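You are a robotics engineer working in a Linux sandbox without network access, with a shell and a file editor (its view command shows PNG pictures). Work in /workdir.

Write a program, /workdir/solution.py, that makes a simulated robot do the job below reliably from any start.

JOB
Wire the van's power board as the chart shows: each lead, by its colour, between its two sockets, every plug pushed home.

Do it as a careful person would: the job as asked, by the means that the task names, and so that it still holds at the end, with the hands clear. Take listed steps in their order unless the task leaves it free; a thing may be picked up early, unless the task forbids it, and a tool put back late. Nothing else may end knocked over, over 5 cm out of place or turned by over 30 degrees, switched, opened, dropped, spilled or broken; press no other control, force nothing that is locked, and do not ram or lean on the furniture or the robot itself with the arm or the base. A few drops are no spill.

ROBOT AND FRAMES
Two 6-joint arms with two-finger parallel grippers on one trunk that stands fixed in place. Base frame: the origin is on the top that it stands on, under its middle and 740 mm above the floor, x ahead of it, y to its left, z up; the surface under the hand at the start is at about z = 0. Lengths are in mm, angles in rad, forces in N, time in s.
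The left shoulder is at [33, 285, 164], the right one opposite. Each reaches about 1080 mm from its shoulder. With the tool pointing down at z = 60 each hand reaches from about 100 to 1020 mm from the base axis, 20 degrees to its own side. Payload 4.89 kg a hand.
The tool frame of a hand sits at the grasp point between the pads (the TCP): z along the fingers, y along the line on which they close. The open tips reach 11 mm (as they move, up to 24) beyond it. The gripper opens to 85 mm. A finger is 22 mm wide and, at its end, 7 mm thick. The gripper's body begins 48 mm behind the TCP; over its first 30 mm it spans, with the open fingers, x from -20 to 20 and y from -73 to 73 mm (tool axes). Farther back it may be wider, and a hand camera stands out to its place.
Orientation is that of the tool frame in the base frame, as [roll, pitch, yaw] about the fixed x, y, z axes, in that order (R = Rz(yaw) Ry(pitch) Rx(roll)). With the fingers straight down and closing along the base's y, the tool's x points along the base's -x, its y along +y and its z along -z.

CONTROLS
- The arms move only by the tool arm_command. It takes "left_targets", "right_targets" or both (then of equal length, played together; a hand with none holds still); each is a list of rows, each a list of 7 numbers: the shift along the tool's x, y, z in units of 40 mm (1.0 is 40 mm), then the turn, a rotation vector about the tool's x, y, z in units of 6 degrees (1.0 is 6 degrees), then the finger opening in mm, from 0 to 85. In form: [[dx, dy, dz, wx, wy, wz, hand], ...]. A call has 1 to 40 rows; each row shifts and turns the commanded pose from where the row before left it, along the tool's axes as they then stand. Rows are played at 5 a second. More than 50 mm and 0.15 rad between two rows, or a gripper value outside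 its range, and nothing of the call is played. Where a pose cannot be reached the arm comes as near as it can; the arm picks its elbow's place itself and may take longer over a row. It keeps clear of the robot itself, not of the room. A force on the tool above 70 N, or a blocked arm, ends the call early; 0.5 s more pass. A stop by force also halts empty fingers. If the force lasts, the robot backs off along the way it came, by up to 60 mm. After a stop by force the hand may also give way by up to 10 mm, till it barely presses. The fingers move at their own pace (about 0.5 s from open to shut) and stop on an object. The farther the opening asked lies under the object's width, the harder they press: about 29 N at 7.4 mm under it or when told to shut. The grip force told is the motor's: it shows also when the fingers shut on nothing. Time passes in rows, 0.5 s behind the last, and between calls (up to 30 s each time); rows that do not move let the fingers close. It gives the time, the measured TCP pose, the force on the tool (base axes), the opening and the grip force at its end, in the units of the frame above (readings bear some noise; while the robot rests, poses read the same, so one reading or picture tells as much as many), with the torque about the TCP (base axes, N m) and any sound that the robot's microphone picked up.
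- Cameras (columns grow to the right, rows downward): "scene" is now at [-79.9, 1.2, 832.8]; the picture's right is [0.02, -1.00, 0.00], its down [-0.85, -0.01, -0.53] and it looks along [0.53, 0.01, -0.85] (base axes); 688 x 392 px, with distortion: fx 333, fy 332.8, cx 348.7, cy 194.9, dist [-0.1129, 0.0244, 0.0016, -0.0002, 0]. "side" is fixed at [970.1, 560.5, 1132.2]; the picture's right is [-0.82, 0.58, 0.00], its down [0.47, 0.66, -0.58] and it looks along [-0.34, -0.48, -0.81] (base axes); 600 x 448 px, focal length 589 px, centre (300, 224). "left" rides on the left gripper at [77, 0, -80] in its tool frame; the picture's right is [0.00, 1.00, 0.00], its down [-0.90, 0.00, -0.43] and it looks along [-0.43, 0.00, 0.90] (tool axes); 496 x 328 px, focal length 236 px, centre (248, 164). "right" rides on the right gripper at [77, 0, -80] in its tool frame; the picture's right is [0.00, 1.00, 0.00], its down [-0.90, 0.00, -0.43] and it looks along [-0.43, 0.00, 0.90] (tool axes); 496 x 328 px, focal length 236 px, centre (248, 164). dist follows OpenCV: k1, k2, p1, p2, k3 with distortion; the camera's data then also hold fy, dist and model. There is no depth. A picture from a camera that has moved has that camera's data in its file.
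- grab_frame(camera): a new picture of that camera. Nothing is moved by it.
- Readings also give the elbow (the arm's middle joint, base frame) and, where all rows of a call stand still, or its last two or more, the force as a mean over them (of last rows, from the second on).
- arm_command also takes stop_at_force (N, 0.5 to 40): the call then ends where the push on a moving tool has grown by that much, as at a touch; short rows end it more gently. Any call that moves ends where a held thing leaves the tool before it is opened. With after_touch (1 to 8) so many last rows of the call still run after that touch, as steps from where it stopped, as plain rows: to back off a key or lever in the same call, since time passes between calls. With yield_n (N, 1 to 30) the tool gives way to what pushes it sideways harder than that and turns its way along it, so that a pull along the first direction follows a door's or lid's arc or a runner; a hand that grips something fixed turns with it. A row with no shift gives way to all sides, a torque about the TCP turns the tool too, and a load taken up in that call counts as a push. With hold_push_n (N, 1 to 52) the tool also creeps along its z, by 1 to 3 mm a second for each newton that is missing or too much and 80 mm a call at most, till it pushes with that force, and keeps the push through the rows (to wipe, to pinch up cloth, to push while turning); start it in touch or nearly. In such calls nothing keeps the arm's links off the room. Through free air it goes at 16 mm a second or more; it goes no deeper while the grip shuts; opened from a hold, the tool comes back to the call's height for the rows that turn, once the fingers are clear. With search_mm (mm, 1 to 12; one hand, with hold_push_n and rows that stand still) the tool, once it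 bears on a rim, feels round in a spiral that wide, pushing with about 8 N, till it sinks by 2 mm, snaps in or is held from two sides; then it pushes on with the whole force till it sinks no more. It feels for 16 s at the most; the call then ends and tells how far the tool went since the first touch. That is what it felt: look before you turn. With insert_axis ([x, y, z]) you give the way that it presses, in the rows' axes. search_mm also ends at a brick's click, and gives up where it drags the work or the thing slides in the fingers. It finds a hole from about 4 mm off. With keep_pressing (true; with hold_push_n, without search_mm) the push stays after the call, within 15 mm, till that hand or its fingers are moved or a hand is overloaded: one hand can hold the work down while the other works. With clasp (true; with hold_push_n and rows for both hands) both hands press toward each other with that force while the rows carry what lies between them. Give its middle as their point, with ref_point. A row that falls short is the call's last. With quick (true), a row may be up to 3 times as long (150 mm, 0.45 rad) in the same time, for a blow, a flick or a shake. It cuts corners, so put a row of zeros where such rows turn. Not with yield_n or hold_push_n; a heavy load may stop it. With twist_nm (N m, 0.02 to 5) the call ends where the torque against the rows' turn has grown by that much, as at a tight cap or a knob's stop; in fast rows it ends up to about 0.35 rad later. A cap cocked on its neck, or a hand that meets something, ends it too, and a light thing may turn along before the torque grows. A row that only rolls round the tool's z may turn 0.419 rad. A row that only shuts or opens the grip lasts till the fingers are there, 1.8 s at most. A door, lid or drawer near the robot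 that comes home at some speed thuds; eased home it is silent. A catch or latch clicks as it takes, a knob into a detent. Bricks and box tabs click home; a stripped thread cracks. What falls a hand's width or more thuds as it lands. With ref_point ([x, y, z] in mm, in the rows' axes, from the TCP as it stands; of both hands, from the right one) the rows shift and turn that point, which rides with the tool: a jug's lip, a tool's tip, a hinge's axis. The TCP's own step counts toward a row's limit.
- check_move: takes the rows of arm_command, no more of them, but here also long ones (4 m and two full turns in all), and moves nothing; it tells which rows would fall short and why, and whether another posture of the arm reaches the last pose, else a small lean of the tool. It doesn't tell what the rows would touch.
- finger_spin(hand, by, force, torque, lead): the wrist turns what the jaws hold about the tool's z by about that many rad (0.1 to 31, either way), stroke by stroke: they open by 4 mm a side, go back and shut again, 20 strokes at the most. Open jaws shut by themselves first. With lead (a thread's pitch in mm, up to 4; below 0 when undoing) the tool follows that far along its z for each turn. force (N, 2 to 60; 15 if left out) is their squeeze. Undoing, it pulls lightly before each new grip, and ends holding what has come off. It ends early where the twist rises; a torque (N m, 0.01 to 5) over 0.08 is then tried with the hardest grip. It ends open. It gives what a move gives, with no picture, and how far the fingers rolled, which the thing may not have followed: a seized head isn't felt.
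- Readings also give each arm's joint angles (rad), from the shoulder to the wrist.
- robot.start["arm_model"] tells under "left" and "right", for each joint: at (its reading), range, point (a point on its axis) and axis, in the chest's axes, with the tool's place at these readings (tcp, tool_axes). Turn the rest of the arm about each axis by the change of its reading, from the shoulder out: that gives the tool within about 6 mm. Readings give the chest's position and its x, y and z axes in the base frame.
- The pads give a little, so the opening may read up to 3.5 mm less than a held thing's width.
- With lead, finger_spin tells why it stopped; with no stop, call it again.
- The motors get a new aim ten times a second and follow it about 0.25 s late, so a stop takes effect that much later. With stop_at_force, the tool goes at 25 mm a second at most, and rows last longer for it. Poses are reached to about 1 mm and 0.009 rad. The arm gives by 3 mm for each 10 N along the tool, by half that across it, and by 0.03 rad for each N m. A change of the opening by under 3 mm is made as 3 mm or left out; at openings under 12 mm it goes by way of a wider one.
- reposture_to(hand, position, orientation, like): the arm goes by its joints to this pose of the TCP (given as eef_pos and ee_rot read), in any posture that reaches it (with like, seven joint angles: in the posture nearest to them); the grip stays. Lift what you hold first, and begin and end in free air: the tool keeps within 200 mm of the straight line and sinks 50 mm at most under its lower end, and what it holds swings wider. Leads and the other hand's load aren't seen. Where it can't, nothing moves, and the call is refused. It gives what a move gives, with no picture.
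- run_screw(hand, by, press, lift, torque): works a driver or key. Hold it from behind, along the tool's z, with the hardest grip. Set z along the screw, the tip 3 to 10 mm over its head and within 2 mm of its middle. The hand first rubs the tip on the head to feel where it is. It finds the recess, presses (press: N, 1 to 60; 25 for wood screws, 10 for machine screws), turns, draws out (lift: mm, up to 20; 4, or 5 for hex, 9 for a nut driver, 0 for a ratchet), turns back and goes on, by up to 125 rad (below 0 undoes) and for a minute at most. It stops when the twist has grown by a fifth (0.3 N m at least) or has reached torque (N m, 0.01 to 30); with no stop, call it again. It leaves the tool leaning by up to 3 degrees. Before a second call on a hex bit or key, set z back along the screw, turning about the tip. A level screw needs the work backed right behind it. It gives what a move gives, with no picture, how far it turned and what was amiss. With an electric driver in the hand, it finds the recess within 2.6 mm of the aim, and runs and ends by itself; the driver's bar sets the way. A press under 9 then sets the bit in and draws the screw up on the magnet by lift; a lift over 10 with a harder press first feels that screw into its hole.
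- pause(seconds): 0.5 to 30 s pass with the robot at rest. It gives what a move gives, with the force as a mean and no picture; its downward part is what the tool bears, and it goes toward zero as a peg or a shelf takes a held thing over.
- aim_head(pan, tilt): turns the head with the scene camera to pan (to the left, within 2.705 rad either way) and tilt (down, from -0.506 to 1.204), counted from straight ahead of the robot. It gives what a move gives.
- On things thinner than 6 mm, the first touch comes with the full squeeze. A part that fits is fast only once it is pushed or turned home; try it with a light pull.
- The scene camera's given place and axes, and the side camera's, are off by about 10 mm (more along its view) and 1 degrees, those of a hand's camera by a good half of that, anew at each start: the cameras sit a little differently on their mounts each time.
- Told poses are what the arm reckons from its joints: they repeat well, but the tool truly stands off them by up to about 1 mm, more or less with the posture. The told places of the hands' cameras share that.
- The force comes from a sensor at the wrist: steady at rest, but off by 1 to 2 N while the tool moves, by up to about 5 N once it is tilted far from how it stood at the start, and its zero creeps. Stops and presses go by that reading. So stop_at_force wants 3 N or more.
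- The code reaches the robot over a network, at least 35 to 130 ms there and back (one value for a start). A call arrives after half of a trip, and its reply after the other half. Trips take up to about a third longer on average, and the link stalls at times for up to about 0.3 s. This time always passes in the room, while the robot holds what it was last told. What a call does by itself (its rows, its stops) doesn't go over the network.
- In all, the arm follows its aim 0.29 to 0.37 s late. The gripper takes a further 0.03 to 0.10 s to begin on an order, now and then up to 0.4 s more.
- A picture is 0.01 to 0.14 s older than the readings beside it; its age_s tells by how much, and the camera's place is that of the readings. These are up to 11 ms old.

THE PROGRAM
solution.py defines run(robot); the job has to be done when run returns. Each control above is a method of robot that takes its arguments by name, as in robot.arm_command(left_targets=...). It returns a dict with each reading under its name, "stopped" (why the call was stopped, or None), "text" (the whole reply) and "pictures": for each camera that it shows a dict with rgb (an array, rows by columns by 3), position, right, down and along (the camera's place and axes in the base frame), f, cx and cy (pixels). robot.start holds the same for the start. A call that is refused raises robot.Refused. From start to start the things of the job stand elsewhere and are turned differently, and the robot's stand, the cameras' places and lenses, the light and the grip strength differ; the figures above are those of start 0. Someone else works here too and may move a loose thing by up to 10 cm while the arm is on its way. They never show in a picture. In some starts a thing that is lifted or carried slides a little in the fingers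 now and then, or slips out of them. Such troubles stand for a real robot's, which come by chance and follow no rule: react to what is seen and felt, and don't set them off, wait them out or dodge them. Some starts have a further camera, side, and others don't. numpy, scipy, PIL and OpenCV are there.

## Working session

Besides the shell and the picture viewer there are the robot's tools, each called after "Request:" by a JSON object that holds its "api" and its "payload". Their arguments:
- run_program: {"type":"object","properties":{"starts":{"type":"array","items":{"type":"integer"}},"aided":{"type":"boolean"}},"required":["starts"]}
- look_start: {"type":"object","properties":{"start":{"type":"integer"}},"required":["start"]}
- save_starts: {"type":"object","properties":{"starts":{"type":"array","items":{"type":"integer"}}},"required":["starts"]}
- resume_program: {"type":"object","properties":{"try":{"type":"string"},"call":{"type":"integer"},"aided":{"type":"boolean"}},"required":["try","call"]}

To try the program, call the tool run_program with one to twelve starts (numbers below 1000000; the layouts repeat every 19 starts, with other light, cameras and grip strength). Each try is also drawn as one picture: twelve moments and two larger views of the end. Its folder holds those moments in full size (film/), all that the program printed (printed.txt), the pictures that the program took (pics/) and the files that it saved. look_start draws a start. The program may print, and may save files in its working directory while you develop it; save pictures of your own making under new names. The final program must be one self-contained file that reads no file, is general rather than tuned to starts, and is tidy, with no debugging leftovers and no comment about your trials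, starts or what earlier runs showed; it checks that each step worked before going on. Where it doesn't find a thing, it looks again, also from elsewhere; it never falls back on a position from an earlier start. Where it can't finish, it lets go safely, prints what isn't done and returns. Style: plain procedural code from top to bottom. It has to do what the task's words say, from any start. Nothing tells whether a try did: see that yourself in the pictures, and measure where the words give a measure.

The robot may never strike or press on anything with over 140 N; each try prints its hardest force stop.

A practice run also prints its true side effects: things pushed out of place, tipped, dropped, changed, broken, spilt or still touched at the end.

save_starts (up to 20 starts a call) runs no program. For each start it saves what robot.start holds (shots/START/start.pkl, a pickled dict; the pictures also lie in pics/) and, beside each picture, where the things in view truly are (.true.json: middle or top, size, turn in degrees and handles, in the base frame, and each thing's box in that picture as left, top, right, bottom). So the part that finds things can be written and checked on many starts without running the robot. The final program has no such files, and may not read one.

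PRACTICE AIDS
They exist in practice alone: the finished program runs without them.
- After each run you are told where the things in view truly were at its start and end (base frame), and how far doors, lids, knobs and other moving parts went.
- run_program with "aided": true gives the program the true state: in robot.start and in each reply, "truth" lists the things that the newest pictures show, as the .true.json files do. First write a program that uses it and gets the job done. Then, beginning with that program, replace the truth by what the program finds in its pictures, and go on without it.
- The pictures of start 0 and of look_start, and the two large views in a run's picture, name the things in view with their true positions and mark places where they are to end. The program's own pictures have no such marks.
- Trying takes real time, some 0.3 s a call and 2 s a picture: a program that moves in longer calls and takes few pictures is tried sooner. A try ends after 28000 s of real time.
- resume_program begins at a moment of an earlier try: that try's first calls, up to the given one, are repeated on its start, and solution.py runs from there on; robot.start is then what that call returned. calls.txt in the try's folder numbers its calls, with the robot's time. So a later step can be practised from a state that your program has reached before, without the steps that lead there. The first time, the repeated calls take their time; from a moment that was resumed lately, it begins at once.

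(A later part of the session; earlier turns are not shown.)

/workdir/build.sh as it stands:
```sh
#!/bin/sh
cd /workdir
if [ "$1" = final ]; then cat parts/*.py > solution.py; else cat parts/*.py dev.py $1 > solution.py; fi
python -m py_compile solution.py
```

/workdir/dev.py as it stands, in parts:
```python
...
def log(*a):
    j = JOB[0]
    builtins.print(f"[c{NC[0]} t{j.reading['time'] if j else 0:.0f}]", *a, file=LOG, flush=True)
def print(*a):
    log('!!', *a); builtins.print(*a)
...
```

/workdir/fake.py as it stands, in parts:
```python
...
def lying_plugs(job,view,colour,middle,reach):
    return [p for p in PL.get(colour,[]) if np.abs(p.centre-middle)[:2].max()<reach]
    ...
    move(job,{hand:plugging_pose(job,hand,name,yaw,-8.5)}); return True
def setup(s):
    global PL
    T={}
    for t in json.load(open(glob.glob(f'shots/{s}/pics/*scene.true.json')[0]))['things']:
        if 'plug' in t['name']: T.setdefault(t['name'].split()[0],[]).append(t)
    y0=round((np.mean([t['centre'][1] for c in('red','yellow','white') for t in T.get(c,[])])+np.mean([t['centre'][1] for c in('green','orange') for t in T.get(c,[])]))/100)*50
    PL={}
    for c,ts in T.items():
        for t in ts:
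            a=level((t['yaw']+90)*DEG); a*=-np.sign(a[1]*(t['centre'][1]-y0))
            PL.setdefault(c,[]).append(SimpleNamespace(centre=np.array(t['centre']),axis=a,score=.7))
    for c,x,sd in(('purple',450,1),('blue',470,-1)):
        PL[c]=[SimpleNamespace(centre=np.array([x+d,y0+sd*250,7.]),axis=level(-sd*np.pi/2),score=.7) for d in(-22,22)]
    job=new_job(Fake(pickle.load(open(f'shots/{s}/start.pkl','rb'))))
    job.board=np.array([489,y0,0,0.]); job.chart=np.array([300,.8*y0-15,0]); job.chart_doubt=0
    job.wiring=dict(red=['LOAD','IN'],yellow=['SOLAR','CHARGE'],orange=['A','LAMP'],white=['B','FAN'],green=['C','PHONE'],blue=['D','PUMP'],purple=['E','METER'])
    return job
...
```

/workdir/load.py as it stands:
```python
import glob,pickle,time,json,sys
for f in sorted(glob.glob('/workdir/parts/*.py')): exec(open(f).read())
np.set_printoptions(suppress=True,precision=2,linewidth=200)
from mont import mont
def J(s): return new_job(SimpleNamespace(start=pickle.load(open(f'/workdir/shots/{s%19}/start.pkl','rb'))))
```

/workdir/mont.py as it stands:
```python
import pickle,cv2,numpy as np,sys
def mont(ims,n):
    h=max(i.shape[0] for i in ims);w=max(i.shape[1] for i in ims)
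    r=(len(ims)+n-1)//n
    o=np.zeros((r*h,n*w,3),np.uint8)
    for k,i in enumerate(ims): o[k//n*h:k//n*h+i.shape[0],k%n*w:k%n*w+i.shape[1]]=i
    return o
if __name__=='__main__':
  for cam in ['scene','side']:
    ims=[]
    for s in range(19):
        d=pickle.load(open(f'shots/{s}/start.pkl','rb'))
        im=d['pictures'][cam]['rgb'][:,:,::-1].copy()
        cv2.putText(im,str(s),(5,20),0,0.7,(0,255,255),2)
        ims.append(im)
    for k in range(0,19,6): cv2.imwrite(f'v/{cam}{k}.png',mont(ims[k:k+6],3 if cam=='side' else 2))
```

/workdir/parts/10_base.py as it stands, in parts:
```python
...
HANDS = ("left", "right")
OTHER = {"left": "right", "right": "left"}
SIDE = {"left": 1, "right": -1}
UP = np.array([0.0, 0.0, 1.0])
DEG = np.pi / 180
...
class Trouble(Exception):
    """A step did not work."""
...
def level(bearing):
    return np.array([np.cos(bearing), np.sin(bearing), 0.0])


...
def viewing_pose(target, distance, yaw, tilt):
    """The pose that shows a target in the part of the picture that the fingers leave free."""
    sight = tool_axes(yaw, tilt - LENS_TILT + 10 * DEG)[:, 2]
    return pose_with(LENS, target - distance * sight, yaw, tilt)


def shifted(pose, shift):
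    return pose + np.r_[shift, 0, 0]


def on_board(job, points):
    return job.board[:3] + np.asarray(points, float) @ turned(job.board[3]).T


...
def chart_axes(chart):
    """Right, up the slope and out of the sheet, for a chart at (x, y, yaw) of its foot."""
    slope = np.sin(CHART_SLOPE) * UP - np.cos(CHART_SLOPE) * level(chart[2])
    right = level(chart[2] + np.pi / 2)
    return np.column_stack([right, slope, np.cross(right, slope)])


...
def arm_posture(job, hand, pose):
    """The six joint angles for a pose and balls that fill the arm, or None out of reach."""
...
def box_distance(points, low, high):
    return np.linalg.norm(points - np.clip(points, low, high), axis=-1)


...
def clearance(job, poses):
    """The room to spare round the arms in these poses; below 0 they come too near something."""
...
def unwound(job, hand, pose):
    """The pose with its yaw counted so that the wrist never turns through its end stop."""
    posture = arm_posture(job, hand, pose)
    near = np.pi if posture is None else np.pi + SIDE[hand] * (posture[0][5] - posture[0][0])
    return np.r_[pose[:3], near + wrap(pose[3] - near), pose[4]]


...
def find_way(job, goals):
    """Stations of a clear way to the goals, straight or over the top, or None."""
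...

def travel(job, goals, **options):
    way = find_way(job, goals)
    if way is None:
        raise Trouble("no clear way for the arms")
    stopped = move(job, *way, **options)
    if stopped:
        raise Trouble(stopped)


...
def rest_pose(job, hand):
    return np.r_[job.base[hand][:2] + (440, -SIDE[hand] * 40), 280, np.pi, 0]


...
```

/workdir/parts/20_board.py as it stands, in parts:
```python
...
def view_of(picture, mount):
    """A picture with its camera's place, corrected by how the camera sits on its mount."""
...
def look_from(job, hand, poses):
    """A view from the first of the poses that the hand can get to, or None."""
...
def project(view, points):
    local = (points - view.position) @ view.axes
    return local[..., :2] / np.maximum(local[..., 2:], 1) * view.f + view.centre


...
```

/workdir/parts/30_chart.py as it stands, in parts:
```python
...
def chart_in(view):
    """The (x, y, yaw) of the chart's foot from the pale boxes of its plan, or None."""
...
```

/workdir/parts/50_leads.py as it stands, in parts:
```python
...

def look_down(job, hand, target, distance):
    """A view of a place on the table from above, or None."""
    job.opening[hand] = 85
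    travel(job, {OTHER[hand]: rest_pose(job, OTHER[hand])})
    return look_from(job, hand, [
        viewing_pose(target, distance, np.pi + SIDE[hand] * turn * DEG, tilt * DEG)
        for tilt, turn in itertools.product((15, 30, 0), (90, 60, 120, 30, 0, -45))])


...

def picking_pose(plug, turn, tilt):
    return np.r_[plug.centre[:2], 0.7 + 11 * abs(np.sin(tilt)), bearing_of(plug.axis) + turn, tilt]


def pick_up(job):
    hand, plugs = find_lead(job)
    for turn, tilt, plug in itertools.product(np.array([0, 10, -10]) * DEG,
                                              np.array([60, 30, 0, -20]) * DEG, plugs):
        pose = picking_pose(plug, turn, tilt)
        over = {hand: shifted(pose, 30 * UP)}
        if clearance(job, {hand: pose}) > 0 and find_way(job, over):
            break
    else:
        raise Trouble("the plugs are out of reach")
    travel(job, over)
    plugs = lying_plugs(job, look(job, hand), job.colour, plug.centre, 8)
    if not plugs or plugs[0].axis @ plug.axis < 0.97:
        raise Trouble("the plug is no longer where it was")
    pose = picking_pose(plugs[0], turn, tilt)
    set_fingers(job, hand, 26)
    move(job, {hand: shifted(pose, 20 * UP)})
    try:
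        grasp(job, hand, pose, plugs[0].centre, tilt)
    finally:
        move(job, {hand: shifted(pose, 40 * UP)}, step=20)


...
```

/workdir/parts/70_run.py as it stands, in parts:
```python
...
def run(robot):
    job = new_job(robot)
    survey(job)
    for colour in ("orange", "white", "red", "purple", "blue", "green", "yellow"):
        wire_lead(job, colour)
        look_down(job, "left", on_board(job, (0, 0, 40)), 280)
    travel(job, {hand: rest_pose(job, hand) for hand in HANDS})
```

```bash
cd /workdir && cat > t.py <<'E'
exec(open('fake.py').read().split("if __name__")[0])
job=setup(0)
print(job.limits, job.base)
for h,xy in(('right',(609,-311)),('right',(470,-300)),('right',(340,-280)),('left',(620,220)),('left',(350,190))):
  for tilt in(60,50,45,30,0,-20):
    pose=np.r_[xy,10,np.pi+SIDE[h]*np.pi/2,tilt*DEG]
    p=arm_posture(job,h,pose)
    print(h,xy,tilt,None if p is None else p[0],round(clearance(job,{h:pose})))
E
python t.py
```

```text
{'left': array([[-2.97,  2.97],
       [-1.66,  1.95],
       [ 0.03,  2.86],
       [-1.15,  4.76],
       [-2.97,  2.97],
       [-3.05,  3.05]]), 'right': array([[-2.97,  2.97],
       [-1.66,  1.95],
       [ 0.03,  2.86],
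       [-1.15,  4.76],
       [-2.97,  2.97],
       [-3.05,  3.05]])} {'left': array([ 59.9, 419.8, 164. ]), 'right': array([  59.9, -420.2,  164. ])}
right (609, -311) 60 [-0.46  0.58  1.92  1.85  0.68  0.79] -8
right (609, -311) 50 [-0.41  0.52  1.96  2.03  0.79  0.97] -12
right (609, -311) 45 [-0.39  0.49  1.98  2.11  0.86  1.05] -14
right (609, -311) 30 [-0.29  0.43  1.99  2.26  1.07  1.24] -21
right (609, -311) 0 [-0.05  0.41  1.96  2.36  1.57  1.53] -19
right (609, -311) -20 [0.12 0.47 1.89 2.32 1.92 1.7 ] -11
right (470, -300) 60 [-0.58  0.37  2.3   1.91  0.76  0.65] -4
right (470, -300) 50 [-0.53  0.28  2.35  2.08  0.85  0.84] -10
right (470, -300) 45 [-0.49  0.24  2.36  2.16  0.9   0.92] -13
right (470, -300) 30 [-0.36  0.16  2.38  2.34  1.08  1.16] -20
right (470, -300) 0 [-0.03  0.15  2.33  2.48  1.57  1.54] 9
right (470, -300) -20 [0.18 0.24 2.24 2.42 1.91 1.76] 10
right (340, -280) 60 [-0.78  0.13  2.64  1.88  0.91  0.46] 6
right (340, -280) 50 [-0.71 -0.02  2.67  2.    0.95  0.64] -8
right (340, -280) 45 [-0.66 -0.08  2.69  2.06  0.98  0.74] -15
right (340, -280) 30 [-0.47 -0.2   2.7   2.25  1.11  1.04] -12
right (340, -280) 0 [ 0.02 -0.14  2.62  2.48  1.57  1.59] 11
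right (340, -280) -20 [0.31 0.02 2.5  2.41 1.9  1.9 ] 7
left (620, 220) 60 [-0.3   0.6   1.96  2.09  0.59  1.02] 9
left (620, 220) 50 [-0.25  0.54  1.98  2.23  0.73  1.19] 13
left (620, 220) 45 [-0.22  0.52  1.98  2.28  0.81  1.26] 15
left (620, 220) 30 [-0.12  0.47  1.96  2.36  1.05  1.43] 19
left (620, 220) 0 [0.12 0.47 1.85 2.32 1.57 1.69] 23
left (620, 220) -20 [0.26 0.55 1.74 2.19 1.91 1.85] 21
left (350, 190) 60 [-0.48  0.17  2.69  2.19  0.7   0.76] 9
left (350, 190) 50 [-0.39  0.06  2.71  2.35  0.78  1.  ] 13
left (350, 190) 45 [-0.33  0.02  2.71  2.42  0.84  1.12] 15
left (350, 190) 30 [-0.13 -0.04  2.67  2.55  1.05  1.42] 19
left (350, 190) 0 [0.3  0.02 2.47 2.5  1.57 1.87] 23
left (350, 190) -20 [0.52 0.16 2.31 2.29 1.87 2.12] 16
```

```bash
cd /workdir && cat easel.py | head -40; cat > t.py <<'E'
exec(open('load.py').read())
for s in (1,4,5,6,7,8,13,14,16):
    S=pickle.load(open(f'runs/005_start{s}/shots.pkl','rb')); board,mount=pickle.load(open(f'runs/005_start{s}/cal.pkl','rb'))
    out=[]
    for x in S:
        if 'chart' in x['tag'] and x['cam'] in HANDS:
            out.append(chart_in(view_of(x['pic'],mount[x['cam']])))
    print(s,board[1].round(),out[:2])
E
python t.py
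```

```text
import pickle,cv2,numpy as np
def ray(p,uv):
    K=np.array([[p['f'],0,p['cx']],[0,p.get('fy',p['f']),p['cy']],[0,0,1]])
    n=cv2.undistortPoints(np.array([[uv]],float),K,np.array(p.get('dist',np.zeros(5))))[0,0]
    r=p['right']*n[0]+p['down']*n[1]+p['along'];return p['position'],r/np.linalg.norm(r)
def tri(rs):
    A=sum(np.eye(3)-np.outer(r,r) for o,r in rs);b=sum((np.eye(3)-np.outer(r,r))@o for o,r in rs);return np.linalg.solve(A,b)
def atz(o,r,z): return o+r*(z-o[2])/r[2]
P=pickle.load(open('shots/1/start.pkl','rb'))['pictures']
a=tri([ray(P['scene'],(901-688,302)),ray(P['side'],(590,73))]);print('topL',a)
print('topR',atz(*ray(P['scene'],(1152-688,257)),a[2]))
print('botL',atz(*ray(P['side'],(496,232)),0),'backL',atz(*ray(P['side'],(552,190)),0),atz(*ray(P['scene'],(940-688,355)),0),'backR',atz(*ray(P['scene'],(1125-688,321)),0))
for s,l,r in [(0,(233,267),(456,276)),(2,(188,698-392),(432,638-392)),(3,(943-688,661-392),(1170-688,643-392)),(4,(277,1036-784),(467,1037-784)),(5,(999-688,1055-784),(1223-688,1090-784))]:
    P=pickle.load(open(f'shots/{s}/start.pkl','rb'))['pictures']
    print(s,atz(*ray(P['scene'],l),a[2]).round(),atz(*ray(P['scene'],r),a[2]).round())
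P=pickle.load(open(f'shots/0/start.pkl','rb'))['pictures']
print('table',[atz(*ray(P['scene'],u),0).round() for u in [(174,138),(540,137),(94,366),(654,368)]])
print('bot',atz(*ray(P['side'],(476,277)),0),atz(*ray(P['side'],(358,160)),0))
1 -50.0 [array([292.  , -13.06,   0.08]), array([292.  , -15.06,   0.08])]
4 51.0 [array([306. , -55.2,   0. ]), array([306.  , -57.25,  -0.  ])]
5 50.0 [array([282.  , -65.28,   0.1 ]), array([282.  , -69.3 ,   0.09])]
6 50.0 [array([290.  , -17.06,   0.13]), array([290.  , -19.06,   0.13])]
7 -49.0 [array([302.  ,  19.08,  -0.06]), array([300.  ,  17.08,  -0.07])]
8 -100.0 [array([276.  ,   3.01,   0.01]), array([276.  ,   1.01,   0.  ])]
13 -150.0 [array([284.  , -91.35,   0.09]), array([284.  , -91.35,   0.09])]
14 -0.0 [array([268.  ,  19.08,   0.06]), array([274.  ,  15.06,   0.04])]
16 -50.0 [array([ 306.  , -135.54,    0.09]), None]
```

```bash
cd /workdir && cat > t.py <<'E'
exec(open('load.py').read())
ims=[]
for s in (16,13,0,4):
    st=pickle.load(open(f'shots/{s}/start.pkl','rb'))
    print(s,st['right_joint angles'],list(st['pictures']))
    ims.append(cv2.resize(st['pictures']['scene']['rgb'][170:,200:,::-1],None,fx=1.6,fy=1.6,interpolation=cv2.INTER_CUBIC))
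cv2.imwrite('v/a.png',mont(ims,2))
E
python t.py
```

```text
16 [-0.04, -0.197, 0.0, 1.847, 1.649, 1.571, -0.04] ['scene', 'right', 'left', 'side']
13 [-0.03, -0.447, 0.0, 2.035, 1.588, 1.571, -0.03] ['scene', 'right', 'left', 'side']
0 [-0.023, 0.133, 0.0, 1.676, 1.808, 1.569, -0.024] ['scene', 'right', 'left', 'side']
4 [0.18, 0.143, 0.0, 1.504, 1.649, 1.571, 0.18] ['scene', 'right', 'left', 'side']
```

View /workdir/v/a.png

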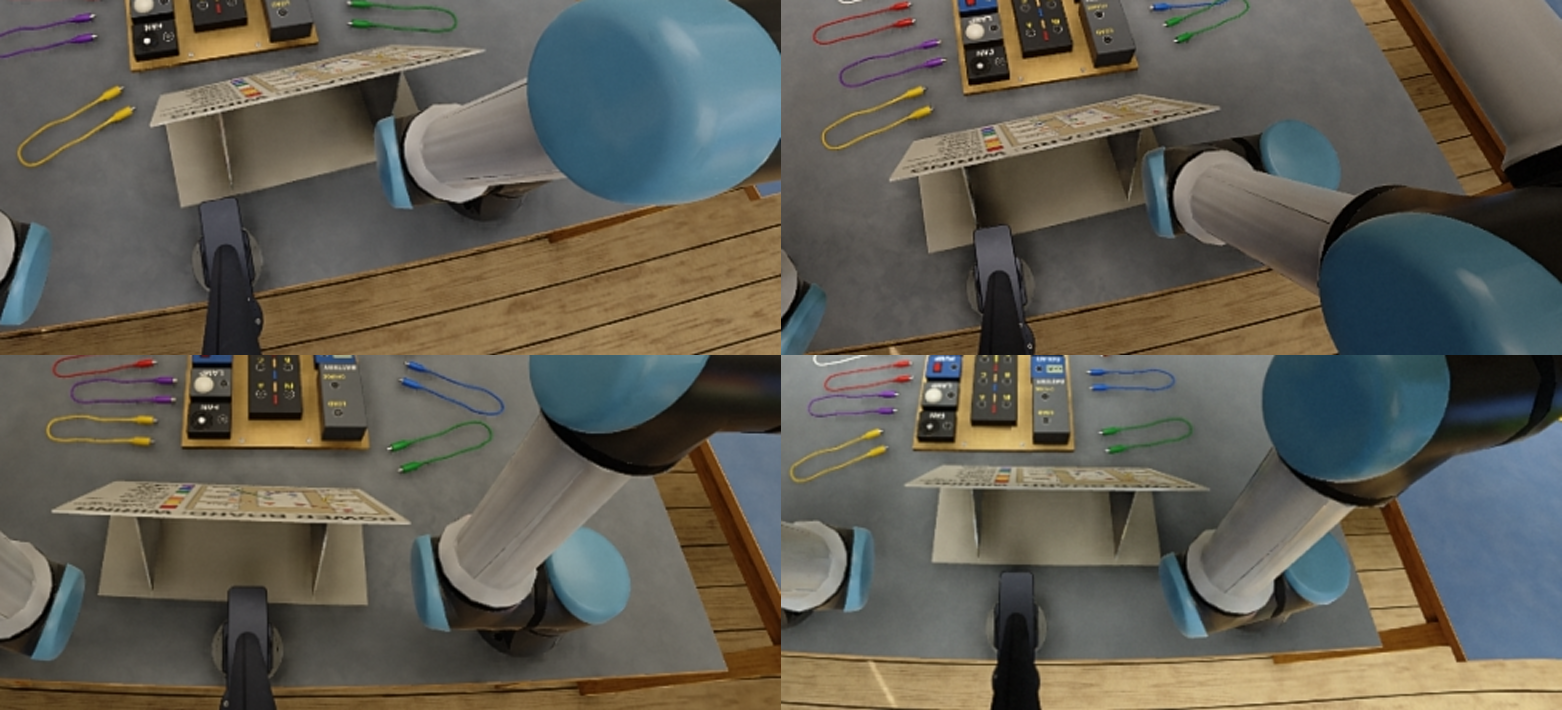

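```bash
cd /workdir && python - <<'E'
p='parts/50_leads.py';s=open(p).read()
a=s.index('def look_down');b=s.index('def picking_pose')
s=s[:a]+'''def nearer_first(job, place):
    return HANDS if place[1] > job.board[1] else HANDS[::-1]


def make_room_for(job, hand):
    job.opening[hand] = 85
    travel(job, {OTHER[hand]: rest_pose(job, OTHER[hand])})


def look_down(job, target, distance):
    """A view of a place on the table from above, or None."""
    for hand in nearer_first(job, target):
        make_room_for(job, hand)
        view = look_from(job, hand, [
            viewing_pose(target, distance, np.pi + SIDE[hand] * turn * DEG, tilt * DEG)
            for tilt, turn in itertools.product((15, 0, 30, -15), (90, 60, 120, 30, 0, -45, -90))])
        if view:
            return view
    return None


def survey_table(job, outs):
    views = [look_down(job, on_board(job, (x, side * out, 0)), 260)
             for side, out, x in itertools.product((1, -1), outs, (-80, 90))]
    job.overviews = [view for view in views if view]


def find_lead(job):
    """The plugs of the lead on the table, fresh from a close view."""
    for outs in ((), (280,), (220, 400)):
        if outs:
            survey_table(job, outs)
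        seen = [plug for view in job.overviews
                for plug in lying_plugs(job, view, job.colour, view.position, 260)]
        for rough in sorted(seen, key=lambda plug: -plug.score)[:2 if outs else 1]:
            view = look_down(job, rough.centre, 190)
            plugs = lying_plugs(job, view, job.colour, rough.centre, 130) if view else []
            if plugs:
                return plugs
    raise Trouble("the lead was not found")


'''+s[b:]
s=s.replace('''    hand, plugs = find_lead(job)
    for turn, tilt, plug in itertools.product(np.array([0, 10, -10]) * DEG,
                                              np.array([60, 30, 0, -20]) * DEG, plugs):
        pose = picking_pose(plug, turn, tilt)
        over = {hand: shifted(pose, 30 * UP)}
        if clearance(job, {hand: pose}) > 0 and find_way(job, over):
            break
    else:
        raise Trouble("the plugs are out of reach")
    travel(job, over)
''','''    plugs = find_lead(job)
    for turn, hand, tilt, plug in itertools.product(
            np.array([0, 10, -10]) * DEG, nearer_first(job, plugs[0].centre),
            np.array([60, 30, 0, -20]) * DEG, plugs):
        pose = picking_pose(plug, turn, tilt)
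        if all(clearance(job, {hand: shifted(pose, height * UP)}) > 1 for height in (0, 40, 150)):
            break
    else:
        raise Trouble("the plugs are out of reach")
    make_room_for(job, hand)
    travel(job, {hand: shifted(pose, 30 * UP)})
''')
open(p,'w').write(s)
p='parts/70_run.py';s=open(p).read()
s=s.replace('look_down(job, "left", ','look_down(job, ')
open(p,'w').write(s)
p='parts/10_base.py';s=open(p).read()
s=s.replace('''def travel(job, goals, **options):
''','''def travel(job, goals, **options):
    if all(np.allclose(unwound(job, h, pose), job.pose[h]) for h, pose in goals.items()):
        return
''')
open(p,'w').write(s)
p='fake.py';s=open(p).read()
s=s.replace("job.chart=np.array([300,.8*y0-15,0])","job.chart=np.array(CH[s],float)")
s=s.replace("def setup(s):","CH={0:(295,-48,0),1:(292,-14,.08),4:(306,-56,0),5:(282,-67,.1),6:(290,-18,.13),7:(301,18,-.06),8:(276,2,0),13:(284,-91,.09),14:(270,17,.05),16:(306,-135,.09)}\ndef setup(s):")
open(p,'w').write(s)
E
export OMP_NUM_THREADS=1 && (python fake.py 0 1 4 5 6 & python fake.py 7 8 13 14 16; wait) 2>&1 | cut -c1-600
```

```text
7 -50.0 or:60 wh:60 re:60 pu:60 bl:60 gr:60 ye:60 sim 385 194 cpu 3
0 -50.0 or: !!the plugs are out of reach@ wh:60 re:60 pu:60 bl:0 gr:0 ye:60 sim 370 193 cpu 3
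8 -100.0 or:60 wh:60 re:60 pu:60 bl:60 gr:60 ye:60 sim 385 194 cpu 3
1 -50.0 or:60 wh:60 re:60 pu:60 bl:60 gr:0 ye:60 sim 398 206 cpu 3
13 -150.0 or: !!the plugs are out of reach@ wh:60 re:60 pu:60 !!there is no room at METER@plug_in:68 bl:-20 !!no clear way for the arms@let_hang:162 gr:-20 !!no clear way for the arms@let_hang:162 ye:30 sim 316 158 cpu 2
4 50.0 or:-20 !!no clear way for the arms@let_hang:162 wh:60 re:60 pu:60 bl:0 gr:30 ye:0 sim 417 221 cpu 3
14 0.0 or:60 wh:60 re:60 pu:60 bl:60 gr:60 ye:60 sim 383 194 cpu 3
5 50.0 or:-20 !!no clear way for the arms@let_hang:162 wh:60 re:60 pu:60 bl:0 gr:30 ye:60 sim 413 209 cpu 3
16 -50.0 or:0 wh:60 re:60 pu:60 bl:0 gr:0 ye:0 sim 458 242 cpu 4
6 50.0 or:0 wh:60 re:60 pu:60 bl:60 gr:30 ye:60 sim 416 218 cpu 3
```

```bash
cd /workdir && grep -il "block\|touch\|force" runs/*/calls.txt | head; head -c 600 runs/004_start0/calls.txt; echo; grep -n -i "blocked\|stopped" runs/00[2345]*/printed.txt | cut -c1-330 | head; cat > t.py <<'E'
exec(open('fake.py').read().split("if __name")[0])
for s in (1,4,5,6,7,8,13,14,16):
    job=setup(s); S=pickle.load(open(f'runs/005_start{s}/shots.pkl','rb')); out=[]
    for x in S:
        for h in HANDS:
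            q=x['last'][h+'_joint angles']; sd=SIDE[h]; pan=-sd*q[0]
            a=job.base[h]+138*level(pan-sd*np.pi/2); pts=a+np.linspace(0,400,100)[:,None]*(np.sin(q[1])*level(pan)+np.cos(q[1])*UP)
            loc=(pts-np.r_[job.chart[:2],0])@chart_axes(job.chart)
            out.append((box_distance(loc,(-210,0,-4),(210,306,0)).min().round(),h,x['tag']))
    print(s,sorted(set(out))[:3])
E
python t.py
```

```text
1 3.4 s arm_command
2 7.0 s arm_command
3 7.1 s grab_frame
4 8.2 s arm_command
5 9.2 s arm_command
6 9.3 s grab_frame
7 10.8 s arm_command
8 10.9 s grab_frame
9 12.6 s arm_command
10 12.7 s grab_frame
11 12.8 s grab_frame
12 16.7 s arm_command
13 16.8 s grab_frame
14 16.9 s grab_frame
15 18.1 s arm_command
16 18.2 s grab_frame
17 18.3 s grab_frame
18 19.6 s arm_command
19 33.2 s arm_command
20 33.3 s grab_frame
21 33.5 s grab_frame
22 34.8 s arm_command
23 36.5 s arm_command
24 36.6 s grab_frame
25 36.7 s grab_frame
26 36.8 s grab_frame
27 40.3 s arm_command
28 40.4 s grab_frame
29 41.5 s arm_
runs/003_start0/printed.txt:26:left to [ 605.2 -100.    94.7] err [-22.2  -1.4   6.4] 0.45 F [-0.4, -1.0, -0.4] w 85.0 0.0 q [0.527, 0.873, 0.0, 0.902, 1.395, 1.349, 0.487] stopped in row 4 (left hand): the arm was blocked (upper arm on something outside); the commanded pose is now the measured one t 6.9 real 1.3 []
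runs/003_start0/printed.txt:32:left to [622.7 -50.  170.3] err [-33.9  -8.   13. ] 29.27 F [-0.7, -1.9, -0.2] w 85.0 0.1 q [0.403, 0.848, 0.0, 0.777, 1.052, 1.154, 0.777] stopped in row 12 (left hand): the arm was blocked (upper arm on something outside); the commanded pose is now the measured one t 20.7 real 2.1 []
runs/003_start0/printed.txt:33:left to [438.3 -30.  184.8] err [130.1 -24.4   1.6] 49.03 F [1.7, -1.3, -2.9] w 85.0 0.1 q [0.398, 0.874, 0.0, 0.749, 0.916, 1.117, 0.67] stopped in row 3 (left hand): the arm was blocked (upper arm on something outside); the commanded pose is now the measured one t 21.9 real 1.0 []
runs/004_start0/printed.txt:30:left to [375.6  28.9  71.3] err [1.  0.7 6.2] 0.37 F [0.9, -0.6, -5.6] w 14.0 29.1 q [0.789, 0.421, 0.0, 1.766, 1.799, 1.925, 2.431] stopped in row 1 (left hand): the force on the tool changed by as much as was asked; the commanded pose now lies on the row's line, as far along as the tool got t 19.
runs/004_start0/printed.txt:56:stopped in row 5 (left hand): it sank and bears again, or is held from two sides; the commanded pose is now the measured one 24.264552116394043
runs/004_start0/printed.txt:116:stopped in row 5 (left hand): it sank and bears again, or is held from two sides; the commanded pose is now the measured one 8.381380081176758
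1 [(np.float64(85.0), 'right', 'board'), (np.float64(89.0), 'right', 'chart'), (np.float64(90.0), 'right', 'board')]
4 [(np.float64(77.0), 'right', 'board'), (np.float64(77.0), 'right', 'chart'), (np.float64(77.0), 'right', 'find')]
5 [(np.float64(69.0), 'right', 'leads'), (np.float64(71.0), 'right', 'board'), (np.float64(71.0), 'right', 'chart')]
6 [(np.float64(89.0), 'right', 'leads'), (np.float64(93.0), 'right', 'chart'), (np.float64(94.0), 'right', 'board')]
7 [(np.float64(83.0), 'left', 'leads'), (np.float64(92.0), 'left', 'chart'), (np.float64(94.0), 'left', 'board')]
8 [(np.float64(79.0), 'left', 'chart'), (np.float64(82.0), 'right', 'chart'), (np.float64(83.0), 'left', 'board')]
13 [(np.float64(69.0), 'right', 'board'), (np.float64(69.0), 'right', 'chart'), (np.float64(69.0), 'right', 'find')]
14 [(np.float64(65.0), 'left', 'chart'), (np.float64(69.0), 'left', 'board'), (np.float64(69.0), 'left', 'chart')]
16 [(np.float64(78.0), 'right', 'board'), (np.float64(87.0), 'right', 'board'), (np.float64(87.0), 'right', 'chart')]
```

```bash
cd /workdir && cat > t.py <<'E'
exec(open('fake.py').read().split("if __name")[0])
job=setup(0); S=pickle.load(open('runs/003_start0/shots.pkl','rb'))
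for i,x in enumerate(S):
    if x['cam'] in HANDS and x['pic']['along'][0]<-.3: print(i,x['tag'],chart_in(view_of(x['pic'],np.zeros(6))))
for q in ([0.527, 0.873],[0.403, 0.848],[0.398, 0.874]):
    h='left';sd=1;pan=-q[0]
    a=job.base[h]+138*level(pan-sd*np.pi/2); pts=a+np.linspace(0,400,100)[:,None]*(np.sin(q[1])*level(pan)+np.cos(q[1])*UP)
    loc=(pts-np.r_[job.chart[:2],0])@chart_axes(job.chart)
    d=box_distance(loc,(-210,0,-4),(210,306,0));print(d.min(),d.argmin()*4,pts[d.argmin()],loc[d.argmin()])
E
python t.py; python easel.py; grep "^left to\|^right to" runs/003_start0/printed.txt | sed 's/.* q /q /' | cut -c1-50
```

```text
9 board None
67.44053839146872 216 [134.99 216.44 304.19] [264.44 343.44  13.53]
78.56237461444381 196 [142.36 234.63 294.96] [282.63 331.76  15.29]
76.44986156771779 196 [146.38 233.74 291.06] [281.74 326.37  16.82]
topL [119.948183   183.58245375 258.19563623]
topR [ 147.0309737  -237.93608154  258.19563623]
botL [270.58993001 190.60241231   0.        ] backL [ 88.10297637 179.0871419    0.        ] [ 77.33059881 184.18768478   0.        ] backR [ 102.69844551 -233.67804666    0.        ]
0 [124. 215. 258.] [ 113. -189.  258.]
2 [114. 221. 258.] [ 147. -208.  258.]
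3 [122. 174. 258.] [ 164. -243.  258.]
4 [150. 160. 258.] [ 148. -264.  258.]
5 [119. 131. 258.] [ 131. -299.  258.]
table [array([669., 615.,   0.]), array([ 695., -653.,    0.]), array([-47., 611.,  -0.]), array([ -38., -740.,   -0.])]
bot [263.55647256 239.08567466   0.        ] [ 260.73812578 -185.01516201    0.        ]
q [-0.274, -0.019, 0.0, 1.709, 1.691, 1.567, -0.27
q [0.496, 0.656, 0.0, 0.963, 1.222, 1.367, 0.45] N
q [0.595, 0.689, 0.0, 1.253, 1.571, 1.33, 0.553] N
q [0.527, 0.873, 0.0, 0.902, 1.395, 1.349, 0.487] 
q [0.4, 0.766, 0.0, 1.108, 1.466, 1.401, 0.365] No
q [0.471, 0.545, 0.0, 1.491, 1.63, 1.374, 0.429] N
q [0.143, 0.403, 0.0, 1.592, 1.548, 0.913, -0.169]
q [0.019, 0.18, 0.0, 2.178, 2.386, 0.59, 1.611] No
q [0.618, 0.419, 0.0, 1.461, 1.916, 1.518, 2.185] 
q [0.403, 0.848, 0.0, 0.777, 1.052, 1.154, 0.777] 
q [0.398, 0.874, 0.0, 0.749, 0.916, 1.117, 0.67] s
q [-0.136, 0.323, 0.0, 2.173, 2.435, 1.127, 1.424]
q [0.255, 0.201, 0.0, 1.731, 1.932, 1.569, 0.253] 
q [0.044, 0.672, 0.0, 2.025, 3.492, 0.063, 2.363] 
q [0.26, 0.202, 0.0, 1.731, 1.936, 1.574, -1.311] 
q [0.258, 0.206, 0.0, 1.724, 1.925, 1.573, -1.312]
q [0.253, 0.202, 0.0, 1.73, 1.934, 1.569, 0.25] No
q [0.26, 0.204, 0.0, 1.728, 1.929, 1.576, 1.836] N
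```

```bash
cd /workdir && sed -i 's/0:(295,-48,0)/0:(272,14,-.02)/' fake.py && cat > t.py <<'E'
exec(open('fake.py').read().split("if __name")[0])
job=setup(0)
for q in ([0.527, 0.873],[0.403, 0.848],[0.398, 0.874],[.4,.766],[.044,.672]):
    h='left';sd=1;pan=-q[0]
    a=job.base[h]+138*level(pan-sd*np.pi/2); pts=a+np.linspace(0,400,100)[:,None]*(np.sin(q[1])*level(pan)+np.cos(q[1])*UP)
    loc=(pts-np.r_[job.chart[:2],0])@chart_axes(job.chart)
    d=box_distance(loc,(-210,0,-4),(210,306,0));print(q,d.min(),d.argmin()*4,pts[d.argmin()],loc[d.argmin()])
ims=[]
for s in (13,16,4,14):
    S=pickle.load(open(f'runs/005_start{s}/shots.pkl','rb')); board,mount=pickle.load(open(f'runs/005_start{s}/cal.pkl','rb'))
    x=[x for x in S if 'chart' in x['tag'] and x['cam'] in HANDS][0]
    v=view_of(x['pic'],mount[x['cam']]);ch=chart_in(v)
    im=cv2.resize(v.rgb[:,:,::-1],None,fx=1.5,fy=1.5)
    c=np.r_[ch[:2],0]+np.array([(-210,0,0),(210,0,0),(210,306,0),(-210,306,0)])@chart_axes(ch).T
    for p in (project(v,c)+.5)*1.5: cv2.circle(im,tuple(int(a) for a in p),4,(0,0,255),1)
    ims.append(im[:380])
cv2.imwrite('v/a.png',mont(ims,2))
E
python t.py; grep "0.044, 0.672" runs/003_start0/printed.txt | cut -c1-250
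```

```text
[0.527, 0.873] 19.723007623653732 176 [108.24 232.01 278.23] [214.69 325.    -6.46]
[0.403, 0.848] 19.403479597168385 164 [120.06 244.13 273.58] [227.05 315.18   1.25]
[0.398, 0.874] 17.173837365632576 164 [123.53 243.35 270.31] [226.33 310.61   2.63]
[0.4, 0.766] 29.941950714353375 160 [109.36 249.06 280.48] [231.76 326.55  -4.66]
[0.044, 0.672] 51.72031814847347 120 [129.22 278.61 258.86] [261.71 298.2    1.22]
left to [560.  -22.3 238.3] err [ -2.8  44.6 -35.1] 12.65 F [2.1, -1.2, 0.5] w 85.0 0.1 q [0.044, 0.672, 0.0, 2.025, 3.492, 0.063, 2.363] None t 30.9 real 1.9 []
```

View /workdir/v/a.png

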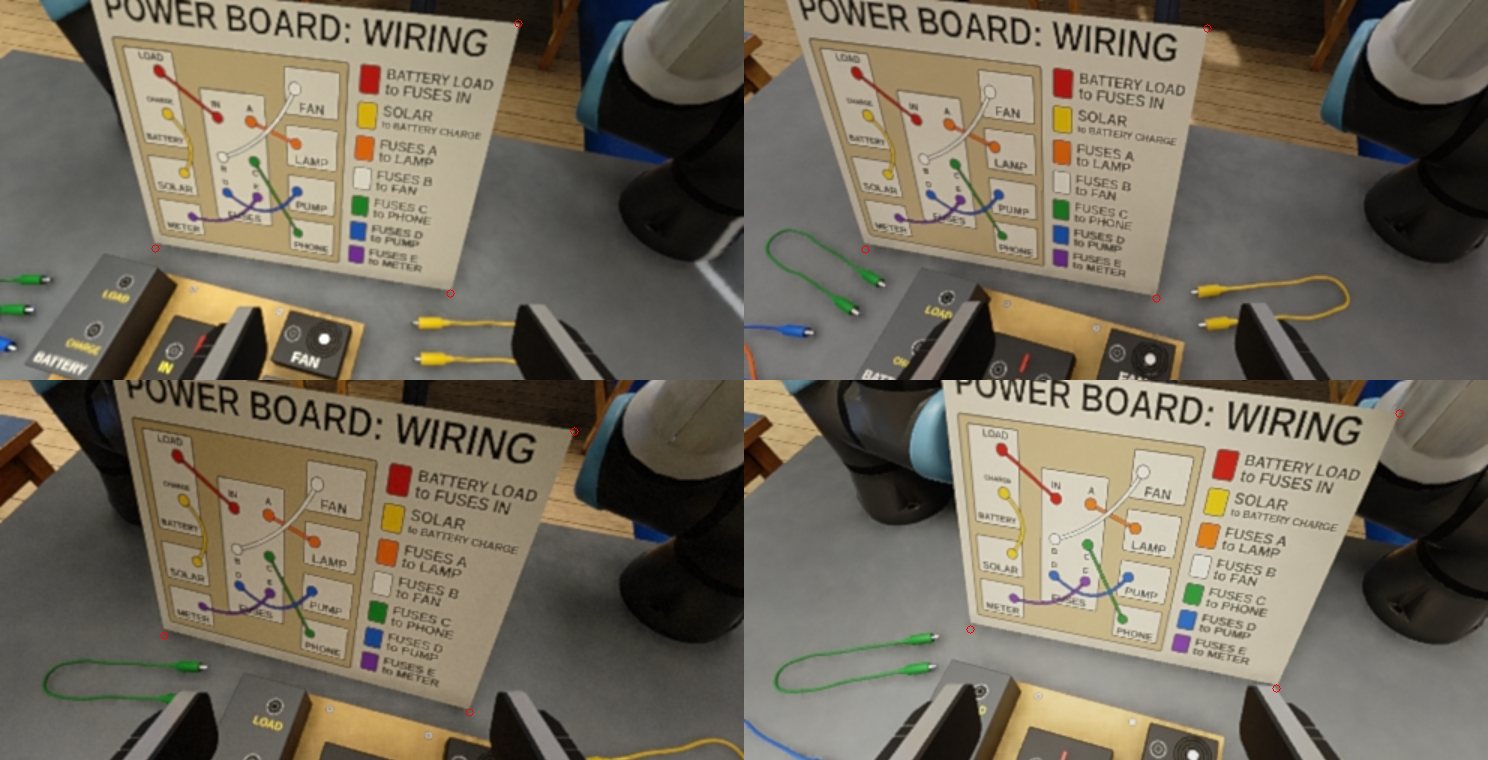

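```bash
cd /workdir && ./build.sh
```

```text
(no output)
```

Request:
{"api": "run_program", "payload": {"starts": [0,7,8], "aided": true}}

```text
start 0: the program ran to its end; ended at 183 s after 134 calls; force stops 0; side effects: pw orange lead a is still touched; pw orange lead b is still touched; picture: runs/007_start0/film.png
truly, at the start (base frame, mm): red lead middle [526.0, 311.0, 3.0]; red plug middle [566.0, 210.0, 7.0], turned 9.0 degrees; red plug middle [522.0, 202.0, 7.0], turned -169.0 degrees; yellow lead middle [375.0, 296.0, 3.0]; yellow plug middle [393.0, 188.0, 7.0], turned 178.0 degrees; yellow plug middle [349.0, 190.0, 7.0], turned -3.0 degrees; orange lead middle [605.0, -420.0, 3.0]; orange plug middle [609.0, -311.0, 7.0], turned -170.0 degrees; orange plug middle [566.0, -319.0, 7.0], turned 9.0 degrees; white lead middle [637.0, 325.0, 3.0]; white plug middle [663.0, 219.0, 7.0], turned 1.0 degrees; white plug middle [619.0, 218.0, 7.0], turned -176.0 degrees; green lead middle [355.0, -380.0, 3.0]; green plug middle [342.0, -272.0, 7.0], turned 18.0 degrees; green plug middle [300.0, -286.0, 7.0], turned -160.0 degrees; blue lead middle [454.0, -422.0, 3.0]
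truly, at the end (base frame, mm): red lead middle [526.0, 311.0, 3.0]; red plug middle [566.0, 210.0, 7.0], turned 9.0 degrees; red plug middle [522.0, 202.0, 7.0], turned -169.0 degrees; yellow lead middle [375.0, 296.0, 3.0]; yellow plug middle [393.0, 188.0, 7.0], turned 178.0 degrees; yellow plug middle [349.0, 190.0, 7.0], turned -3.0 degrees; orange lead middle [392.0, 26.0, 301.0]; orange plug middle [428.0, -24.0, 199.0], turned -103.0 degrees; orange plug middle [323.0, 32.0, 224.0], turned 102.0 degrees; white lead middle [637.0, 325.0, 3.0]; white plug middle [663.0, 219.0, 7.0], turned 1.0 degrees; white plug middle [619.0, 218.0, 7.0], turned -176.0 degrees; green lead middle [355.0, -380.0, 3.0]; green plug middle [342.0, -272.0, 7.0], turned 18.0 degrees; green plug middle [300.0, -286.0, 7.0], turned -160.0 degrees; blue lead middle [454.0, -422.0, 3.0]
orange lead: the plug did not go home in A
orange lead: the plug did not go home in A
orange lead: the plug did not go home in A
orange lead: the plug did not go home in A
n g(job, *a, **k)
                ~^^^^^^^^^^^^^^
  File "solution.py", line 895, in plug_in
    raise Trouble("the plug did not go home in " + name)
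<run_path>.Trouble: the plug did not go home in A

start 7: the program ran to its end; ended at 550 s after 333 calls; force stops 0; side effects: pw purple lead a is still touched; pw purple lead b is still touched; picture: runs/007_start7/film.png
truly, at the start (base frame, mm): red lead middle [509.0, 324.0, 3.0]; red plug middle [557.0, 225.0, 7.0], turned 15.0 degrees; red plug middle [514.0, 216.0, 7.0], turned 11.0 degrees; yellow lead middle [415.0, 353.0, 3.0]; yellow plug middle [452.0, 251.0, 7.0], turned 5.0 degrees; yellow plug middle [408.0, 245.0, 7.0], turned 7.0 degrees; orange lead middle [656.0, -381.0, 3.0]; orange plug middle [673.0, -273.0, 7.0], turned -177.0 degrees; orange plug middle [629.0, -276.0, 7.0], turned 2.0 degrees; white lead middle [583.0, 314.0, 3.0]; white plug middle [650.0, 229.0, 7.0], turned 27.0 degrees; white plug middle [611.0, 208.0, 7.0], turned -152.0 degrees; green lead middle [463.0, -422.0, 4.0]; green plug middle [428.0, -318.0, 7.0], turned 29.0 degrees; green plug middle [389.0, -344.0, 7.0], turned 31.0 degrees; blue lead middle [491.0, -419.0, 5.0]
truly, at the end (base frame, mm): red lead middle [451.0, -150.0, 90.0]; red plug middle [375.0, -156.0, 82.0], turned 64.0 degrees; red plug middle [429.0, -77.0, 57.0], turned -65.0 degrees; yellow lead middle [415.0, 353.0, 3.0]; yellow plug middle [452.0, 251.0, 7.0], turned 6.0 degrees; yellow plug middle [408.0, 245.0, 7.0], turned 8.0 degrees; orange lead middle [400.0, 51.0, 91.0]; orange plug middle [429.0, -24.0, 57.0], turned -114.0 degrees; orange plug middle [453.0, 44.0, 55.0], turned 18.0 degrees; white lead middle [398.0, -47.0, 77.0]; white plug middle [377.0, 44.0, 55.0], turned -81.0 degrees; white plug middle [488.0, -76.0, 57.0], turned 83.0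 degrees; green lead middle [463.0, -422.0, 4.0]; green plug middle [428.0, -318.0, 7.0], turned 29.0 degrees; green plug middle [389.0, -344.0, 7.0], turned 31.0 degrees; blue lead middle [491.0, -419.0, 5.0]
purple lead: the plug did not go home in E
purple lead: the plug did not go home in E
purple lead: the plug did not go home in E
purple lead: the plug did not go home in E
n g(job, *a, **k)
                ~^^^^^^^^^^^^^^
  File "solution.py", line 895, in plug_in
    raise Trouble("the plug did not go home in " + name)
<run_path>.Trouble: the plug did not go home in E

start 8: the program ran to its end; ended at 203 s after 135 calls; force stops 0; side effects: pw orange lead a is still touched; pw orange lead b is still touched; picture: runs/007_start8/film.png
truly, at the start (base frame, mm): red lead middle [573.0, 254.0, 6.0]; red plug middle [564.0, 140.0, 7.0], turned 43.0 degrees; red plug middle [512.0, 167.0, 7.0], turned 159.0 degrees; yellow lead middle [333.0, 271.0, 3.0]; yellow plug middle [369.0, 169.0, 7.0], turned -172.0 degrees; yellow plug middle [326.0, 163.0, 7.0], turned 7.0 degrees; orange lead middle [568.0, -448.0, 3.0]; orange plug middle [615.0, -350.0, 7.0], turned 166.0 degrees; orange plug middle [572.0, -339.0, 7.0], turned -15.0 degrees; white lead middle [584.0, 235.0, 3.0]; white plug middle [652.0, 150.0, 7.0], turned 22.0 degrees; white plug middle [611.0, 130.0, 7.0], turned -153.0 degrees; green lead middle [388.0, -457.0, 7.0]; green plug middle [385.0, -348.0, 6.0], turned 10.0 degrees; green plug middle [356.0, -356.0, 6.0], turned 8.0 degrees; blue lead middle [450.0, -482.0, 4.0]
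truly, at the end (base frame, mm): red lead middle [573.0, 254.0, 6.0]; red plug middle [564.0, 140.0, 7.0], turned 43.0 degrees; red plug middle [512.0, 167.0, 7.0], turned 159.0 degrees; yellow lead middle [333.0, 271.0, 3.0]; yellow plug middle [369.0, 169.0, 7.0], turned -172.0 degrees; yellow plug middle [326.0, 163.0, 7.0], turned 7.0 degrees; orange lead middle [390.0, 5.0, 200.0]; orange plug middle [324.0, -17.0, 223.0], turned 125.0 degrees; orange plug middle [429.0, -72.0, 202.0], turned -88.0 degrees; white lead middle [584.0, 235.0, 3.0]; white plug middle [652.0, 150.0, 7.0], turned 22.0 degrees; white plug middle [611.0, 130.0, 7.0], turned -153.0 degrees; green lead middle [388.0, -457.0, 7.0]; green plug middle [385.0, -348.0, 6.0], turned 10.0 degrees; green plug middle [356.0, -356.0, 6.0], turned 8.0 degrees; blue lead middle [450.0, -482.0, 4.0]
orange lead: the plug did not go home in A
orange lead: the plug did not go home in A
orange lead: the plug did not go home in A
orange lead: the plug did not go home in A
n g(job, *a, **k)
                ~^^^^^^^^^^^^^^
  File "solution.py", line 895, in plug_in
    raise Trouble("the plug did not go home in " + name)
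<run_path>.Trouble: the plug did not go home in A
```

```bash
cd /workdir && head -34 runs/007_start0/log.txt | cut -c1-130; tail -1 runs/007_start0/log.txt; echo; sed -n 8,42p runs/007_start7/log.txt | cut -c1-130; tail -1 runs/007_start7/log.txt
```

```text
[c0 t0] survey None shot 0
[c19 t38] pick_up orange shot 8
[c19 t38] survey_table orange shot 8
[c34 t61] grasp orange right shot 14
[c36 t64]    width 14.0 28.6 at [ 608.5 -310.5   10.2] [99.8 60. ]
[c37 t65] take_free_plug orange shot 14
[c46 t88] grasp orange left shot 17
[c48 t91]    width 13.3 29.1 at [ 502.9 -302.3  160.9] [450. -30.]
[c49 t92] plug_in orange right A shot 17
[c50 t96] measure_grip orange right shot 17
[c55 t100]    true-believed grip right [ 0.7 -0.3 -0.2] tilt 0 shot 19
[c55 t100]    true-believed grip left [ 0.2 -0.3 -0.3] tilt 3 shot 19
[c56 t102]    touch [ 0.1 -0.3 -2.3] F [ 0.2  0.2 -0.4] w 14.0
[c57 t103]    push [ 0.2 -0.2 -2.3] F [ 0.5 -0.3  0.7] w 14.0
[c58 t104]    push [ 0.1 -0.2 -2.3] F [-1.  -0.7  5.8] w 14.0
[c59 t105]    push [ 0.2 -0.1 -2.8] F [-0.4 -3.4  7.2] w 14.0
[c60 t106]    push [ 0.3  0.2 -2.9] F [-0.9 -3.1  7.8] w 14.0
[c61 t107]    push [ 0.3  0.4 -3.1] F [-0.4 -2.7  8.3] w 14.0
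[c62 t108]    push [ 0.4  0.4 -3.4] F [-1.2 -2.8  9.8] w 14.0
[c63 t109]    push [ 0.5  1.  -3.9] F [-0.6 -0.6 11.4] w 14.0
[c64 t110]    push [ 0.9  1.6 -4.7] F [-1.1 -1.9 13.4] w 14.0
[c65 t110]    push [ 1.   1.6 -4.9] F [-1.9 -1.  14.4] w 14.0
[c66 t111]    push [ 1.3  1.9 -5.1] F [-2.2 -0.7 16.2] w 14.0
[c67 t112]    push [ 1.7  2.4 -5.2] F [-0.5 -1.  18.5] w 14.0
[c68 t113]    push [ 2.   2.9 -5.7] F [-1.  -0.5 20.2] w 14.0
[c69 t114]    push [ 2.1  3.1 -5.8] F [-0.3 -0.8 20.9] w 14.0
[c70 t115]    push [ 2.1  3.2 -7.3] F [-2.3 -1.7 21.6] w 14.0
[c71 t118] !! orange lead: the plug did not go home in A
[c71 t118] plug_in orange right A shot 20
[c71 t118] measure_grip orange right shot 20
[c76 t121]    true-believed grip right [-0.3 -0.8 -3.2] tilt 4 shot 22
[c76 t121]    true-believed grip left [ 0.2 -0.3 -0.3] tilt 3 shot 22
[c77 t124]    touch [ 0.   0.4 -3.2] F [ 0.6 -0.1 -0.1] w 14.0
[c78 t125]    push [ 0.2  0.6 -3.5] F [0.7 0.6 2.2] w 14.0
[c134 t183] END real 256

[c48 t93]    width 12.7 32.2 at [ 499.3 -298.8  158.1] [450. -30.]
[c49 t94] plug_in orange right A shot 17
[c50 t98] measure_grip orange right shot 17
[c55 t102]    true-believed grip right [ 0.7  0.4 -1.8] tilt 4 shot 19
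[c55 t102]    true-believed grip left [-0.5  0.6 -0.4] tilt 3 shot 19
[c56 t104]    touch [ 0.3  0.  -0.6] F [1.6 0.1 0.9] w 14.0
[c57 t104]    heard: snap
[c57 t104]    STOP stopped in row 5 (right hand): it sank and bears again, or is held from two sides; the commanded pose is now th
[c57 t108]    search [ 1.1 -0.1 -9.3] F [1.9 0.3 1.4] w 14.0
[c58 t109]    push [ 1.2  0.  -9.3] F [ 1.3 -0.4  3.2] w 14.0
[c59 t110]    push [ 1.2 -0.1 -9.4] F [ 0.5 -0.5  5.7] w 14.0
[c60 t110]    push [ 1.2 -0.  -9.4] F [ 0.2 -3.8  8.2] w 14.0
[c61 t112]    push [ 1.5  0.  -9.4] F [-2.5 -4.6 11.2] w 14.0
[c62 t112]    push [ 1.6  0.1 -9.4] F [-1.  -4.2 13. ] w 14.0
[c63 t113]    push [ 1.6  0.2 -9.4] F [-3.8 -5.2 15.9] w 14.0
[c64 t114]    push [ 1.7  0.3 -9.5] F [-2.5 -4.9 17.8] w 14.0
[c65 t115]    push [ 2.   0.6 -9.6] F [-4.6 -8.  20.8] w 14.0
[c68 t120] plug_in orange left LAMP shot 20
[c69 t123] measure_grip orange left shot 20
[c74 t127]    true-believed grip left [-0.7  0.6 -0.5] tilt 3 shot 22
[c75 t130]    touch [-0.3 -0.1 -2.8] F [-1.   0.4 -2.1] w 12.7
[c76 t131]    push [-0.3  0.  -2.8] F [-0.4  2.2 -0.3] w 12.7
[c77 t132]    push [-0.3  0.1 -2.8] F [-1.8  0.8  2.7] w 12.7
[c78 t133]    push [-0.3 -0.  -3. ] F [-0.2  2.8  5.2] w 12.7
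[c79 t134]    push [-0.2  0.  -3.7] F [-0.3  3.   6.8] w 12.7
[c80 t135]    push [-0.2 -0.  -4.1] F [-0.6  3.5  8.1] w 12.7
[c81 t136]    push [-0.4 -0.1 -4.5] F [-0.8  3.8  9.9] w 12.7
[c82 t136]    push [-0.5 -0.2 -4.8] F [-0.8  3.7 10.9] w 12.7
[c83 t137]    push [-0.2  0.1 -7. ] F [-0.1  4.6  9.1] w 12.7
[c84 t138]    push [-0.2 -0.1 -7.5] F [1.4 4.  9.1] w 12.7
[c85 t138]    heard: snap
[c85 t139]    push [-0.3 -0.3 -9. ] F [1.3 4.3 9.1] w 12.7
[c86 t140]    push [-0.4 -0.2 -9.1] F [ 0.6  7.  11.3] w 12.7
[c87 t141]    push [-0.4 -0.3 -9.1] F [ 0.1  7.4 14.3] w 12.7
[c88 t142]    push [-0.5 -0.4 -9.1] F [-0.7  7.1 16.7] w 12.7
[c333 t550] END real 978
```

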